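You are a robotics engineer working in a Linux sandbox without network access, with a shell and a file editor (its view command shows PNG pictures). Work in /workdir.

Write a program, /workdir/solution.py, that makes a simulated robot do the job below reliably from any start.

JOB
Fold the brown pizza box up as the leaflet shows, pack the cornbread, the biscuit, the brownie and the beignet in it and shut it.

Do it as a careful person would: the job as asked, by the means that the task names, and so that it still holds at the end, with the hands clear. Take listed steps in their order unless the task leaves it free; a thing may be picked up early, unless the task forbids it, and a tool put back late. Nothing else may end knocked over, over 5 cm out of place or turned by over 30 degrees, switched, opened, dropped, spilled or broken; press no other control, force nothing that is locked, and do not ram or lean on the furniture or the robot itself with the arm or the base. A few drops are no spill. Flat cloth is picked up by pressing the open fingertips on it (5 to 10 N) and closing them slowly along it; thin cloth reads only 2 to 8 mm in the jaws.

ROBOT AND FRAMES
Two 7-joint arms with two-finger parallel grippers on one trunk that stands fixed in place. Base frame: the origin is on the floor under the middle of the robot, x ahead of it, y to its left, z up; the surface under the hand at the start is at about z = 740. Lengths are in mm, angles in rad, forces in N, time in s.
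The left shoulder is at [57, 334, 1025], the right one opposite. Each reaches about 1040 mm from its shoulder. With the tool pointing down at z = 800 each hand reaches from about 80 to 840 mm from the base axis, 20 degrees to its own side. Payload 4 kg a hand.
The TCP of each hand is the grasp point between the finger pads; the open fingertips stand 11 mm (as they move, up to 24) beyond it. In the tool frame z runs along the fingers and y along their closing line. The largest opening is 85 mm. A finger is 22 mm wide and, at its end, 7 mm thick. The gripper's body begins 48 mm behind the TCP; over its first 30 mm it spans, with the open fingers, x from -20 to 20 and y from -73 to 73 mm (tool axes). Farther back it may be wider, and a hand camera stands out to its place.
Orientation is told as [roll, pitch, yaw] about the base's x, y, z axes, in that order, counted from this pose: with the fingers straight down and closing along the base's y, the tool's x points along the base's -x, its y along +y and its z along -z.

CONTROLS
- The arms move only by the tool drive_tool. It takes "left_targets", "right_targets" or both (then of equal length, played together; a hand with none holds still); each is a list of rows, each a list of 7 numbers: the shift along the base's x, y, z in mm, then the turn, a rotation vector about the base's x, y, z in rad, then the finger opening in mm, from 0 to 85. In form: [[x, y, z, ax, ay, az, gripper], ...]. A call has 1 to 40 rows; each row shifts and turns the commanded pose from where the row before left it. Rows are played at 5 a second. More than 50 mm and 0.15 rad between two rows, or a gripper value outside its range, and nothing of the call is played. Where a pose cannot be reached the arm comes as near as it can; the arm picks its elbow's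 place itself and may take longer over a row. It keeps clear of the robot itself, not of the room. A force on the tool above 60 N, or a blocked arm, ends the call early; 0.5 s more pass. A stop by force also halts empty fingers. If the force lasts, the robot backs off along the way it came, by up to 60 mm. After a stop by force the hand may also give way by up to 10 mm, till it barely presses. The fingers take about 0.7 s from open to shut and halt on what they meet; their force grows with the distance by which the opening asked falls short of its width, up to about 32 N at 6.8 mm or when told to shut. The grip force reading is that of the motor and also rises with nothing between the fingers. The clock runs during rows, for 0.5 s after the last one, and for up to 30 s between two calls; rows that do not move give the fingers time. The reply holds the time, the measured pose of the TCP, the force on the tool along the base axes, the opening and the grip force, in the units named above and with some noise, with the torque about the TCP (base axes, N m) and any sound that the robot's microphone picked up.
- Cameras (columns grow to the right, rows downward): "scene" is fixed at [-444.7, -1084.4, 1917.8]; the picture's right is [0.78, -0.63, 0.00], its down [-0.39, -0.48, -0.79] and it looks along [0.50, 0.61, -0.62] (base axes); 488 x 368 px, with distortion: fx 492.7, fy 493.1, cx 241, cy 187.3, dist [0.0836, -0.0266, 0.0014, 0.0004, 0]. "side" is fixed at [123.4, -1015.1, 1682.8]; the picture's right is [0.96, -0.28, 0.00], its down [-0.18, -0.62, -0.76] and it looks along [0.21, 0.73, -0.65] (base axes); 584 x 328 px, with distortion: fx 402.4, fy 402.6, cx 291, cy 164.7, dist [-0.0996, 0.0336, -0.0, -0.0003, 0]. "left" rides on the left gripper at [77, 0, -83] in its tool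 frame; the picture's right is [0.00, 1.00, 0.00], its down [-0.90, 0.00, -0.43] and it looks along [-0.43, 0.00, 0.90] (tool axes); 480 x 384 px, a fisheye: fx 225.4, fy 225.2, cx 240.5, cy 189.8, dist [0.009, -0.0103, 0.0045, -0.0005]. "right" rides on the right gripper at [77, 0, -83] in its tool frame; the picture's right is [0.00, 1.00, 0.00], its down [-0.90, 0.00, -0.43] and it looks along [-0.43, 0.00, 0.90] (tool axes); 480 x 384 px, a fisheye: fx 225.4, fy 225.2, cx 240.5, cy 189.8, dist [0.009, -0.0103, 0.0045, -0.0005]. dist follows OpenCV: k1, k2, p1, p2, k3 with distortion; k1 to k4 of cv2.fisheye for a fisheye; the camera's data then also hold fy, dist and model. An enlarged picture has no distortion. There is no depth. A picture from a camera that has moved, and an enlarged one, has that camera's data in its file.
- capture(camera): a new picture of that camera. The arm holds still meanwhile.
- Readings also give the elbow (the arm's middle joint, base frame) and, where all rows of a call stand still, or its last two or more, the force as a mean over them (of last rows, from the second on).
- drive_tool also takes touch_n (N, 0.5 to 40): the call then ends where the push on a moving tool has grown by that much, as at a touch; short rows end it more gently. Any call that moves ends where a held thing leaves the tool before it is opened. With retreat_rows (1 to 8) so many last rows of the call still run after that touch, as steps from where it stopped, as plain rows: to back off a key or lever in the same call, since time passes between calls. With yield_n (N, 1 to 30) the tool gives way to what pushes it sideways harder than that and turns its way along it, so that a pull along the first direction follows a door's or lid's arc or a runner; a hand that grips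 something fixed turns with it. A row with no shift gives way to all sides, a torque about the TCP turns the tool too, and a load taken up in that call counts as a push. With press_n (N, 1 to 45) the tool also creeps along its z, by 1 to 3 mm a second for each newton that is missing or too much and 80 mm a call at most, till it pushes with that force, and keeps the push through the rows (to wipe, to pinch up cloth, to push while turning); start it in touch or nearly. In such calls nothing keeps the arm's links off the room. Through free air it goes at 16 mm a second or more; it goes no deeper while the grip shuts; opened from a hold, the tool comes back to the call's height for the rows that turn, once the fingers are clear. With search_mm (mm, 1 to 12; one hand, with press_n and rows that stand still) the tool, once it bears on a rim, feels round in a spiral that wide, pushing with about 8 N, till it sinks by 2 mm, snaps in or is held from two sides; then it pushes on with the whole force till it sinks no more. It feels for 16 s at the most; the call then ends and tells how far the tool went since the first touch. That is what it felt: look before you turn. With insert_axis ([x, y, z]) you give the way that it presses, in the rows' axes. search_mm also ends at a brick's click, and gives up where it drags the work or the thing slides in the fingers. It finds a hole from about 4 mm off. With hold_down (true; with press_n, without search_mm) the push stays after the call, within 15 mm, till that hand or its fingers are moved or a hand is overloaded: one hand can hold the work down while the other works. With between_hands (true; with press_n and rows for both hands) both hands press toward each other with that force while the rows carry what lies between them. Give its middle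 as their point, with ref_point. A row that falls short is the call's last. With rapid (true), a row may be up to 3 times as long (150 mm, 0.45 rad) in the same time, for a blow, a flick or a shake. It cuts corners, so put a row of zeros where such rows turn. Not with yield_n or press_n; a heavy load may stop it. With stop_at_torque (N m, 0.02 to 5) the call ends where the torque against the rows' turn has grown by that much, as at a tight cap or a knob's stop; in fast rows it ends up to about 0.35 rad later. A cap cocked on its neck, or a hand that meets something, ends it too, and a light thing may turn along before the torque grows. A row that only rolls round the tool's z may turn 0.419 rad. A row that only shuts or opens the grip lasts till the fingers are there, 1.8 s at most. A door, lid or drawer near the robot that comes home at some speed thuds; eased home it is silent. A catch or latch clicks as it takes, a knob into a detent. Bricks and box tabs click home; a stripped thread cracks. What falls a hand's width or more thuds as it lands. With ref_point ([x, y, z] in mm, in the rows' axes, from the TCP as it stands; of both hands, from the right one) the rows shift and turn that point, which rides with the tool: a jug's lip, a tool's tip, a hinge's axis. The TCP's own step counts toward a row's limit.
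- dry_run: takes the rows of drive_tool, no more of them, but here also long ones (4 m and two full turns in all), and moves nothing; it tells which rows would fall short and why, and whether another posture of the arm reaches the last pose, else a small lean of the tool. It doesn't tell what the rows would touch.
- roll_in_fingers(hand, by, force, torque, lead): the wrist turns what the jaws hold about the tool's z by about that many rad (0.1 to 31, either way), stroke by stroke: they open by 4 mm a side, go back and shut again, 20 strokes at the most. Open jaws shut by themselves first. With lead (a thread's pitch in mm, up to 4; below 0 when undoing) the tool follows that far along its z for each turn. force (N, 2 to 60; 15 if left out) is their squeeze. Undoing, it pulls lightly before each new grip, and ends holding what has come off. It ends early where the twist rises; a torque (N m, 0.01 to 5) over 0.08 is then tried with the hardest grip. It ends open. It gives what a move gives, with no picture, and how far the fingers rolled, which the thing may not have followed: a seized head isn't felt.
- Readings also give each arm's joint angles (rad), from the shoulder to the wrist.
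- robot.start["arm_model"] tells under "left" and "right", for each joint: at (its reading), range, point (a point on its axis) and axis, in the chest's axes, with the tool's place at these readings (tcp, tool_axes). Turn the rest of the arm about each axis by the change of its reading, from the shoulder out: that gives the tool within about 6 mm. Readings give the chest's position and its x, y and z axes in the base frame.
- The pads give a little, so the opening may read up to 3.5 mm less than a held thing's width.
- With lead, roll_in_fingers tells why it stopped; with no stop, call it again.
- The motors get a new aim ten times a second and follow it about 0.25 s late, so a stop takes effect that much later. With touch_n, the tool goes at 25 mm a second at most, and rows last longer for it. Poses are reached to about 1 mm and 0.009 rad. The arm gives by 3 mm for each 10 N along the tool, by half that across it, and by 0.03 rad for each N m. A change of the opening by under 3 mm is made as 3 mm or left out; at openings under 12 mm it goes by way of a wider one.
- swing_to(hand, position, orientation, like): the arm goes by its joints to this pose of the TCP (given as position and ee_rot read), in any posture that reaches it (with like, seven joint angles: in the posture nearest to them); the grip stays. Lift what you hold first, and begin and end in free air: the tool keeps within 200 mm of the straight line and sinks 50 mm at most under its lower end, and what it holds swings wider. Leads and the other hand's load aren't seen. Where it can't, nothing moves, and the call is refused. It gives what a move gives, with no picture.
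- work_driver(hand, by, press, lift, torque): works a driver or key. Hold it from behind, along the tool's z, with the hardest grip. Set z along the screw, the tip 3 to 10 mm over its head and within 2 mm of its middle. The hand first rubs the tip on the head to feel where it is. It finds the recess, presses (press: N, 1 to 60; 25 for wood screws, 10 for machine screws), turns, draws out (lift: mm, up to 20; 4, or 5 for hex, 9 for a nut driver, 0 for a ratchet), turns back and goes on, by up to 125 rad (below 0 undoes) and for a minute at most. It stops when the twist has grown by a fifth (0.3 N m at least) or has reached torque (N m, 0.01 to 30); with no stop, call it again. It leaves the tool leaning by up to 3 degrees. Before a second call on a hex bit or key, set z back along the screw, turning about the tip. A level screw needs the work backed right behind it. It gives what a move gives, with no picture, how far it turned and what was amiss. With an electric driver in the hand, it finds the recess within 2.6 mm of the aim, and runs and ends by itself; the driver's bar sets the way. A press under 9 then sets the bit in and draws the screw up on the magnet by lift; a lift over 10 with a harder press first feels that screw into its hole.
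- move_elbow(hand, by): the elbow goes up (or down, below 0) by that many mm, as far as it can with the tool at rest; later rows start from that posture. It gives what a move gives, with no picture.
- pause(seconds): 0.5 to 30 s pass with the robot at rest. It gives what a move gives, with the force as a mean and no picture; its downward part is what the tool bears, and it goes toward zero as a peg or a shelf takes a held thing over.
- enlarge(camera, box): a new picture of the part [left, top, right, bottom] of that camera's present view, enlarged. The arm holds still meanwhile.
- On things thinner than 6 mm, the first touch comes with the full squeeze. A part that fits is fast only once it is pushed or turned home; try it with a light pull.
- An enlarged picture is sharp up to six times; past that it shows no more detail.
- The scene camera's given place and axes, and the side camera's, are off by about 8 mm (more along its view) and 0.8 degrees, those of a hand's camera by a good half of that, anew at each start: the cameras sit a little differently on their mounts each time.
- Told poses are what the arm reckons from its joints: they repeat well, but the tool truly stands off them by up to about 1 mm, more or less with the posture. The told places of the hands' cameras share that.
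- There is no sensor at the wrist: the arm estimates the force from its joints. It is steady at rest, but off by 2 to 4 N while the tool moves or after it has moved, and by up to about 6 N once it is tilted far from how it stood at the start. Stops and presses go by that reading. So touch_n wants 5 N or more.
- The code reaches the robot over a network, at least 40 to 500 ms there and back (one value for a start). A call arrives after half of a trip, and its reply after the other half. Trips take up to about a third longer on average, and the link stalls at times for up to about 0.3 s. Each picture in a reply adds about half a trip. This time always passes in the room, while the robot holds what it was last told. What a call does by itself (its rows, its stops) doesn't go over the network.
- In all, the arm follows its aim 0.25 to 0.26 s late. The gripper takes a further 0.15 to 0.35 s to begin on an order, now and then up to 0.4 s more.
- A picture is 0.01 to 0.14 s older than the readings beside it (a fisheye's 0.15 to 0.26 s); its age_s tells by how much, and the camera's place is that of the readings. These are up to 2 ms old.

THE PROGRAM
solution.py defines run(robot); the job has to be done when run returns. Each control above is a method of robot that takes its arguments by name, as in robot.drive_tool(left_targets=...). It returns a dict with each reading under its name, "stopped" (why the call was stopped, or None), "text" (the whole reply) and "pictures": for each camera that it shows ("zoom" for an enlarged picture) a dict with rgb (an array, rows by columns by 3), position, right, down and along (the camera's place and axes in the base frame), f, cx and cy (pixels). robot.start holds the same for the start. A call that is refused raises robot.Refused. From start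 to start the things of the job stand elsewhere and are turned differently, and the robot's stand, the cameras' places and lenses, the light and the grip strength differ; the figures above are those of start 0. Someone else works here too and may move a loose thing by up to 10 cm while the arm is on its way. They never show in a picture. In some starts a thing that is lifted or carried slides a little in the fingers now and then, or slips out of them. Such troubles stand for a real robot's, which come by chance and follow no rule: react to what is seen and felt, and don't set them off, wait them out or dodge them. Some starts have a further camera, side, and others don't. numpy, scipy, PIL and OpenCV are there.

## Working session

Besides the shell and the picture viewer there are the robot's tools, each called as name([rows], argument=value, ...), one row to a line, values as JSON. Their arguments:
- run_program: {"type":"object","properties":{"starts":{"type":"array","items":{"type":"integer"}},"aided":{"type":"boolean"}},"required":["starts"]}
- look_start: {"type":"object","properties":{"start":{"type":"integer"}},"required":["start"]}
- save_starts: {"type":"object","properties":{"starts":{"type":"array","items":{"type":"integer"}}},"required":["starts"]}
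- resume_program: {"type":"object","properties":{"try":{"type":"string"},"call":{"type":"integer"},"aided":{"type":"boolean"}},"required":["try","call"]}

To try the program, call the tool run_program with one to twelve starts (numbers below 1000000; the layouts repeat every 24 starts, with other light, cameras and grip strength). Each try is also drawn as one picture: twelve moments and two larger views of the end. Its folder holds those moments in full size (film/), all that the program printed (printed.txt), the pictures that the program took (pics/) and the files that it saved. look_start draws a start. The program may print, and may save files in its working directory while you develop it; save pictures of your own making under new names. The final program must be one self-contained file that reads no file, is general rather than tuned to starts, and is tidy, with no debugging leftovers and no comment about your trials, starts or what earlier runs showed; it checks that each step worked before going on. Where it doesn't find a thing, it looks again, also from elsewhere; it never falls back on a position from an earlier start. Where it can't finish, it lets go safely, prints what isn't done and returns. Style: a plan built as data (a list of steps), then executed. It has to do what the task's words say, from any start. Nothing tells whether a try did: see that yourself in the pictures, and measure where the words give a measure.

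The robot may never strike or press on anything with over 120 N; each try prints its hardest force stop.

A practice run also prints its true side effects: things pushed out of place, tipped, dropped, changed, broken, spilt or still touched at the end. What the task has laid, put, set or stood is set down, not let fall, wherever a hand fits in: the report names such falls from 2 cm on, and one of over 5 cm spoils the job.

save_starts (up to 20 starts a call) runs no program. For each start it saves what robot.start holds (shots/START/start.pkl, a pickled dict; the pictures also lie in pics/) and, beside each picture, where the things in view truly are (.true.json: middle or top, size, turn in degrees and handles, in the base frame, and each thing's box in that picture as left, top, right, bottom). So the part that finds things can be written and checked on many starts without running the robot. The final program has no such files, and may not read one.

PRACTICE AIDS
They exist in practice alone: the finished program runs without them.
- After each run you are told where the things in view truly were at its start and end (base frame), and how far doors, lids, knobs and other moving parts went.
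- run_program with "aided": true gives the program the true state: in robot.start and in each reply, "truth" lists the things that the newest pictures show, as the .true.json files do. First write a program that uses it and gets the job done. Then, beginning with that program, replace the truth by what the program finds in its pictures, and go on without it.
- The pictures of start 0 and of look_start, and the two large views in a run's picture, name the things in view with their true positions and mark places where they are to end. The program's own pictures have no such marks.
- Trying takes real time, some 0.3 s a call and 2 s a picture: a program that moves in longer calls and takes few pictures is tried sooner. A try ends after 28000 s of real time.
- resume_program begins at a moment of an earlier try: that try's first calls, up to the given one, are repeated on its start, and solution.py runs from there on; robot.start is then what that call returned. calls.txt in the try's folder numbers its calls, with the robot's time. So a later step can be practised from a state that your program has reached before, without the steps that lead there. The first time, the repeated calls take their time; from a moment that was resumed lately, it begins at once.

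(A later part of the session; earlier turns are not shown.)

```bash
cd /workdir; ls; ls work | head -100; ls runs | tail -30; wc -l solution.py work/s_*.py
```

```text
pics
runs
shots
solution.py
start0
work
b.sh
back.py
bak
beig_cases.pkl
beig_res.pkl
cam.py
chk.py
cr.py
dev.py
e1.py
e10.py
e11.py
e12.py
e13.py
e14.py
e15.py
e16.py
e17.py
e2.py
e3.py
e4.py
e5.py
e6.py
e7.py
e8.py
e9.py
ev.py
f1.py
food0.pkl
food1.pkl
front.py
gf.py
gm.py
gs.py
ky.py
leaf1.png
leaf2.png
leaf3.png
lib.py
lifts.py
lv.sh
m.png
m2.png
m_left0.png
m_left1.png
m_right0.png
m_right1.png
m_scene0.png
m_scene1.png
mk.sh
mont.py
mv.py
ortho.png
ov.py
p.sh
res.py
rl.py
s_base.py
s_model.py
s_plan.py
s_skills.py
s_vision.py
sh1.py
smoke.py
st.py
st2.py
st3.py
summ.py
tab.py
tab2.py
tab3.py
tones.pkl
v1.py
v10.py
v11.py
v12.py
v13.py
v14.py
v15.py
v16.py
v2.py
v3.py
v4.py
v5.py
v6.py
v7.py
v8.py
v9.py
vd.py
vl.py
x1.py
x2.py
xa.py
xbase.py
xg.py
xh.py
xi.py
xj.py
xk.py
xl.py
054_start75
055_start75
056_start74
057_start86
057_start87
057_start88
057_start89
057_start90
057_start91
057_start92
057_start93
057_start94
057_start95
057_start96
057_start97
058_start89
059_start100
059_start101
059_start102
059_start103
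059_start104
059_start105
059_start106
059_start107
059_start108
059_start109
059_start98
059_start99
060_start89
061_start89
  1487 solution.py
   242 work/s_base.py
    94 work/s_model.py
   129 work/s_plan.py
   535 work/s_skills.py
   347 work/s_vision.py
  2834 total
```

```bash
cd /workdir/work; cat s_plan.py; cat mk.sh; cat dev.py
```

```text
# ---------------------------------------------------------------- the plan

class Job:
    """What is known of the table, the box and the food, and the means to look again."""

    def __init__(self, robot):
        self.arms = Arms(robot)
        self.cameras = {hand: Camera() for hand in HANDS}
        self.box = self.table_edge = self.free_until = None
        self.locked = False
        self.foods = {}
        self.slack_grips = {name: [] for name in FOODS}

    def views(self, hands=HANDS):
        return [View(hand, self.cameras[hand], self.arms.robot.capture(camera=hand)["pictures"][hand],
                     self.arms.measured(hand)) for hand in hands]

    def look(self, unsure=(), hands=HANDS):
        """Find the box again and tell how far it has moved."""
        ends = [(0, 90, 0), (0, -200, 0)]
        before = self.box.world(ends)
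        loose = [name for name in CREASES if unsure and not (self.locked and name in LOCKED)]
        track_box(self.box, self.views(hands), self.table_edge, loose, unsure)
        return np.linalg.norm(self.box.world(ends) - before, axis=1).max()

    def look_at_food(self, view=None):
        """Note the pastries that the left camera shows, and tell their names."""
        view = view or self.views(["left"])[0]
        seen = []
        for name in FOODS:
            food, known = spot_food(view, name, self.box, self.table_edge), self.foods.get(name)
            hidden = known and np.isnan(view.at(view.warmth, [known.world((0, 0, 35))]))[0]
            if food and not (hidden and known.distance(food.origin) > 0):
                self.foods[name] = food
                seen.append(name)
        return seen


def survey(job, attempt=0):
    """Look over the table from several places: find the blank, the free room and the food."""
    arms, views = job.arms, []
    for hand in HANDS:
        arms.unwind(hand, 180)
        arms.untwist(hand)
    for x, y, height in ((350, -100, 300), (440, -165, 260)):
        arms.travel(**{hand: Frame().tip((x, y + 160 * SIDE[hand] - 60 * (attempt % 3), height), tool(180))
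                       for hand in HANDS})
        views += job.views()
    box = find_blank(views)
    arms.travel(**{hand: box.tip((-50, v, 170), box.reachable(hand, [(-50, v, 170)], tool(180)))
                   for hand, v in (("left", 110), ("right", -210))})
    views += job.views()
    arms.travel(**{hand: box.tip((0, v, 175), holder_axes(box, hand, (0, v, 175), 4))
                   for hand, v in (("left", 45), ("right", -200))})
    views += job.views()
    calibrate(job.cameras, views, box)
    job.table_edge, job.free_until = map_table(views[:6], box)
    job.box = box
    job.look_at_food(views[0])


def recover(job, panels):
    """Let go of everything, lift the hands clear and see how the box stands now."""
    arms = job.arms
    for hand in HANDS:
        arms.adopt(hand)
        if arms.measured(hand).opening > 1.5:
            arms.let_go(hand, 80 if panels == FRONT else min(arms.aim[hand].opening + 20, 85))
    arms.travel(20, **{hand: arms.raised(hand, 130) for hand in HANDS})
    if job.box:
        watch(job, panels)


Step = namedtuple("Step", "title station action arguments panels is_done")
FLAT, ROLLED = (237, -170), (122, -60)  # clearance and most_y, before and after the front wall is up
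ELBOW_ROOM = 425  # the least x at which the left arm gets to the near side of the box


def folding(title, station, action, arguments, panels, least):
    return Step(title, station, action, arguments, panels,
                lambda job: all(job.box.angles[name] > least for name in panels))


PLAN = [
    Step("find the blank", None, survey, (), (), lambda job: job.box is not None),
    folding("fold the far wall up", Station(154, *FLAT), crease, ["far wall"], ["far wall"], 80),
    folding("fold the near wall up", Station(182, *FLAT, ELBOW_ROOM), crease, ["near wall"], ["near wall"], 80),
    folding("fold the back ears in", Station(179, *FLAT), fold_ears, ["back"], EARS["back"], EAR_FOLDED),
    folding("fold the front ears in", Station(179, *FLAT), fold_ears, ["front"], EARS["front"], EAR_FOLDED),
    Step("roll the front wall and lock it", Station(179, *FLAT), roll_front, (), FRONT, lambda job: job.locked),
    folding("fold the back wall up", Station(167, *ROLLED, ELBOW_ROOM), raise_back, [1], ["back wall"], 15),
    Step("lay the lid back", None, lay_lid_back, (), ["back wall"], lambda job: job.box.angles["back wall"] < 12),
    folding("fold the near wing", Station(167, *ROLLED, ELBOW_ROOM), crease, ["near wing"], ["near wing"], 82),
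    folding("fold the far wing", Station(167, *ROLLED), crease, ["far wing"], ["far wing"], 82),
    folding("fold the flap", Station(167, *ROLLED), crease, ["flap"], ["flap"], 45),
    folding("raise the lid again", Station(167, *ROLLED), raise_back, [8], ["back wall"], 20),
    *[Step("pack the " + name, None, pack, [name], (), lambda job, name=name: is_on_spot(job, name)) for name in FOODS],
    Step("check the packing", None, repack, (), (), lambda job: all(is_packed(job, name) for name in FOODS)),
    folding("shut the lid", None, shut_lid, (), LID, 74),
]


def carry_out(job, step, refused):
    """Try a step until it is seen to be done; tell whether it is."""
    mishaps = (*MISHAPS, refused)
    for attempt in range(8):
        try:
            if step.station:
                square_up(job, step.station)
            step.action(job, *step.arguments, attempt=attempt)
        except mishaps as trouble:
            print(f"{step.title}: {trouble}")
            try:
                recover(job, step.panels)
            except mishaps as trouble:
                print(f"backing off: {trouble}")
                continue
        if step.is_done(job):
            return True
    return False


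def run(robot):
    job = Job(robot)
    for index, step in enumerate(PLAN):
        if not carry_out(job, step, robot.Refused):
            print("Not done:", "; ".join(later.title for later in PLAN[index:]))
            return
    print("The box is folded, packed and shut.")
#!/bin/bash
# usage: mk.sh final | mk.sh "dict(truth=1)" [extra.py]
cd /workdir/work
P="s_base.py s_model.py $(ls s_vision.py 2>/dev/null) s_skills.py s_plan.py"
if [ "$1" = final ]; then cat $P > ../solution.py; else (cat $P; echo "CFG=$1"; cat dev.py $2) > ../solution.py; fi
python3 -m py_compile ../solution.py && rm -rf ../__pycache__


# ================= DEV ONLY =================
import sys, pickle, traceback, time as _time
np.set_printoptions(precision=1, suppress=True, linewidth=220)
LOG = open('log.txt', 'w')
_print=print
def log(*a): _print(*a, file=LOG, flush=True)
TN = {'right side':'near wall','left side':'far wall','right front ear':'near front ear','left front ear':'far front ear','right back ear':'near back ear','left back ear':'far back ear',
      'right lid wing':'near wing','left lid wing':'far wing','lid flap':'flap','brown pizza box':'box'}
AB = {'near wall':'NW','far wall':'FW','near front ear':'nfe','far front ear':'ffe','near back ear':'nbe','far back ear':'fbe','near wing':'nwg','far wing':'fwg','flap':'flap','front wall':'FR','wall top':'WT','inner wall':'IW','back wall':'BW','lid':'lid'}
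class D: truth={}; now={}; seen={}; job=None; n=0; shots=[]; step=''
class Spy:
    def __init__(s, r): s.r=r; s.start=r.start; s.Refused=r.Refused; s.take(r.start)
    def take(s, r):
        if 'truth' in r:
            D.now={}
            for t in r['truth']:
                n=t['name'].replace('brown pizza box ',''); D.now[TN.get(n,n)]=t
            D.truth.update(D.now)
        return r
    def __getattr__(s, k):
        f=getattr(s.r,k)
        def g(**kw):
            r=s.take(f(**kw))
            if k=='capture': D.shots.append((kw['camera'],r['pictures'][kw['camera']],{q:r[q] for q in r if q.startswith(('left_','right_','time'))},dict(D.now)))
            return r
        return g
def true_place():
    b=D.truth['box']; c=np.array(b['centre'][:2],float); yaw=b['yaw']%360-180
    A=[(0,0)];P=[c]
    for n in ('near wall','far wall','front wall','back wall'):
        if n in D.now: A.append(PANELS[n].hinge);P.append(D.now[n]['pivot'][:2])
    A=np.array(A,float);P=np.array(P);a=A-A.mean(0);p=P-P.mean(0)
    if len(A)>3 and b['tilt']<2:
        y=np.degrees(np.arctan2((a[:,0]*p[:,1]-a[:,1]*p[:,0]).sum(),(a*p).sum()))
        yaw=float(np.clip(y,yaw-.5,yaw+.5)); c=P.mean(0)-turn(Z,yaw)[:2,:2]@A.mean(0)
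    return np.array([*c,yaw])
def changes():
    A={AB[n]:round(t['now']) for n,t in D.now.items() if n in AB}
    if 'box' in D.now: b=D.now['box']; A['box']=(*[round(x) for x in b['centre']],round(b['yaw']%360-180),b['tilt'])
    for n in FOODS:
        if n in D.now: A[n[:4]]=(*[round(x) for x in D.now[n]['centre']],D.now[n]['tilt'])
    o=' '.join(f"{n}{a}".replace(' ','') for n,a in sorted(A.items()) if D.seen.get(n,0)!=a); D.seen.update(A); return o
def report(arms, hands, aims=None):
    r=arms.reply; box=D.job.box or Frame(); v=lambda a,f='%.0f':','.join(f%x for x in a)
    fr=sys._getframe(1); names=[]
    while fr:
        if fr.f_code.co_name not in('follow','_follow_','_wait_','report','run','carry_out','<module>','<lambda>') and fr.f_code.co_filename==report.__code__.co_filename: names.append(f'{fr.f_code.co_name}:{fr.f_lineno}')
        fr=fr.f_back
    std=('time','position','ee_rot','ft_force','wrist_torque','gripper_width','grasp_force','joint angles','elbow','chest','joints allow','mean force','stops so far')
    ex=[l for l in r['text'].split('\n') if l and not any(k in l.split(':')[0] for k in std)]
    o=[]
    for h in hands:
        m=arms.measured(h); tip=box.local(m.position+m.axes[:,2]*tip_length(m.opening))
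        e=(m.position-aims[h].position)@box.axes if aims else None
        o.append(f"{h[0]}[{v(tip)}] F[{v(arms.force(h)@box.axes)}] w{m.opening:.0f}/{r[h+'_grasp_force']:.0f}"+(f" e[{v(e)}]" if aims and np.abs(e).max()>2.5 else ''))
    log(' t%.0f'%r['time'],names[0].split(':')[0][:3] if len(names)>1 else '',names[min(1,len(names)-1)] if names[0].split(':')[0] in('travel','press','set_opening') else names[0],*o,'|',changes(),*['!'+e[:200] for e in ex])
_follow=Arms.follow
def _follow_(s, step=40, still=0, touch=None, **paths):
    aims={h:(p if isinstance(p,Pose) else p[-1]) for h,p in paths.items()}
    n=max(1 if isinstance(p,Pose) else len(p) for p in paths.values()); k=CFG.get('fine')
    if k and n>k+1:
        for i in range(0,n,k): _follow_(s,step,still*(i+k>=n),touch,**{h:p[i:i+k] for h,p in paths.items()}); log('     ',elbows(D.job),*[np.array(s.reply[h+'_joint angles']) for h in paths],'Fo',s.force(OTHER[list(paths)[0]]))
        return
    try: _follow(s,step,still,touch,**paths)
    finally: report(s,list(paths),aims)
Arms.follow=_follow_
_wait=Arms.wait
def _wait_(s,seconds): _wait(s,seconds); report(s,HANDS if seconds>1 else ['left'])
Arms.wait=_wait_
def dump(job, kw):
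    D.n+=1
    shots=[(c,{**p,'rgb':cv2.imencode('.png',p['rgb'])[1]},r,t) for c,p,r,t in D.shots]; D.now={}
    for s in D.shots: D.now.update(s[3])
    st={k:v for k,v in job.__dict__.items() if k in('table_edge','free_until','locked')}
    if job.box: st['state']=job.box.state
    st['foods']={n:(f.place,f.rest) for n,f in job.foods.items()}; st['cams']={h:(c.mount,c.table_colour) for h,c in job.cameras.items()}
    pickle.dump(dict(step=D.step,kw=kw,shots=shots,truth=dict(D.truth),now=dict(D.now),place=true_place() if 'box' in D.truth else None,job=st,t=job.arms.reply['time']),open('look%03d.pkl'%D.n,'wb')); D.shots=[]
def elbows(job):
    r=job.arms.reply
    return ' '.join(f"{h[0]}E{np.round(r[h+'_elbow']).astype(int).tolist()} j1 {r[h+'_joint angles'][0]:.1f} j7 {r[h+'_joint angles'][6]:.1f}".replace(', ',',') for h in HANDS)
_look=Job.look
def look(job, unsure=(), hands=HANDS):
    try: return _look(job,unsure,hands)
    finally:
        dump(job,dict(unsure=list(unsure))); b=job.box
        log('LOOK',D.n,b.place,'err',b.place-true_place() if 'box' in D.now else '',*[f"{AB[n]}={b.angles[n]:.0f}" for n in unsure],elbows(job),changes())
Job.look=look
_lf=Job.look_at_food
def look_at_food(job, view=None):
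    seen=_lf(job,view); dump(job,dict(food=seen))
    log('FOOD',D.n,*[f"{n[:4]}{job.foods[n].place}r{job.foods[n].rest:.0f}"+(f"e{job.foods[n].place[:2]-D.now[n]['centre'][:2]}" if n in D.now else '') for n in seen],changes())
    if view: log('TABLE',job.table_edge,job.free_until,job.box.place,*[c.mount for c in job.cameras.values()])
    return seen
Job.look_at_food=look_at_food
_st=still_there
def still_there(job,name,tolerance,**k):
    f=None
    try: f=_st(job,name,tolerance,**k); return f
    finally:
        dump(job,dict(still=name)); log('FOOD',D.n,'still',f and (f.place-job.foods[name].place,f.place[:2]-D.now[name]['centre'][:2] if name in D.now else ''),changes())
_ih=in_hand
def in_hand(job,name):
    global seen_mean
    sm=seen_mean; v=[]
    def seen_mean(x): v.append((sm(x),np.isfinite(x).mean())); return v[-1][0]
    try: r=_ih(job,name)
    finally: seen_mean=sm
    dump(job,dict(hand=name)); log('FOOD',D.n,'hand %s %.2f %.2f'%(name,*v[0]),D.now.get(name,{}).get('centre'),changes()); return r
_cg=choose_grip
def choose_grip(job,food):
    g=_cg(job,food); log('GRIP',g); return g
def print(*a): _print(*a); log('PRINT',*a)
_carry=carry_out
def carry_out(job, step, refused):
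    D.step=step.title; log('=====',D.titles.index(step.title),step.title,'t%.1f'%job.arms.reply['time'],'real %.0f'%(_time.time()-D.t0))
    ok=_carry(job,step,refused); log('  ->',ok,job.box and {AB[n]:round(a) for n,a in job.box.angles.items() if abs(a)>2}); return ok
_init=Job.__init__
def init(job, robot):
    D.job=job; _init(job,robot)
    st=CFG.get('job')
    if st:
        for h in HANDS:
            job.arms.aim[h]=job.arms.aim[h]._replace(opening=0 if job.arms.aim[h].opening<2 else job.arms.aim[h].opening)
            job.cameras[h].mount[:],job.cameras[h].table_colour=st['cams'][h][0],np.array(st['cams'][h][1])
        job.box=Box(); job.box.state=np.array(st['state']); job.table_edge,job.free_until,job.locked=st['table_edge'],st['free_until'],st['locked']
        for n,(p,r) in st['foods'].items(): f=job.foods[n]=Food(n,0,0); f.place=np.array(p); f.rest=r
Job.__init__=init
_run=run
def run(robot):
    D.t0=_time.time()
    global PLAN
    D.titles=[s.title for s in PLAN]; PLAN=PLAN[CFG.get('first',0):CFG.get('last',99)]
    try: _run(Spy(robot))
    except SystemExit: pass
    except Exception: log(traceback.format_exc()); _print(traceback.format_exc()[-300:])
if CFG.get('tries'):
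    _carry=lambda job,step,refused,_c=_carry: _c(job,step._replace(is_done=lambda j,n=[0]: (n.__setitem__(0,n[0]+1), step.is_done(j) or (n[0]>=CFG['tries'] and (log('GIVE UP'),sys.exit())))[1]),refused)
```

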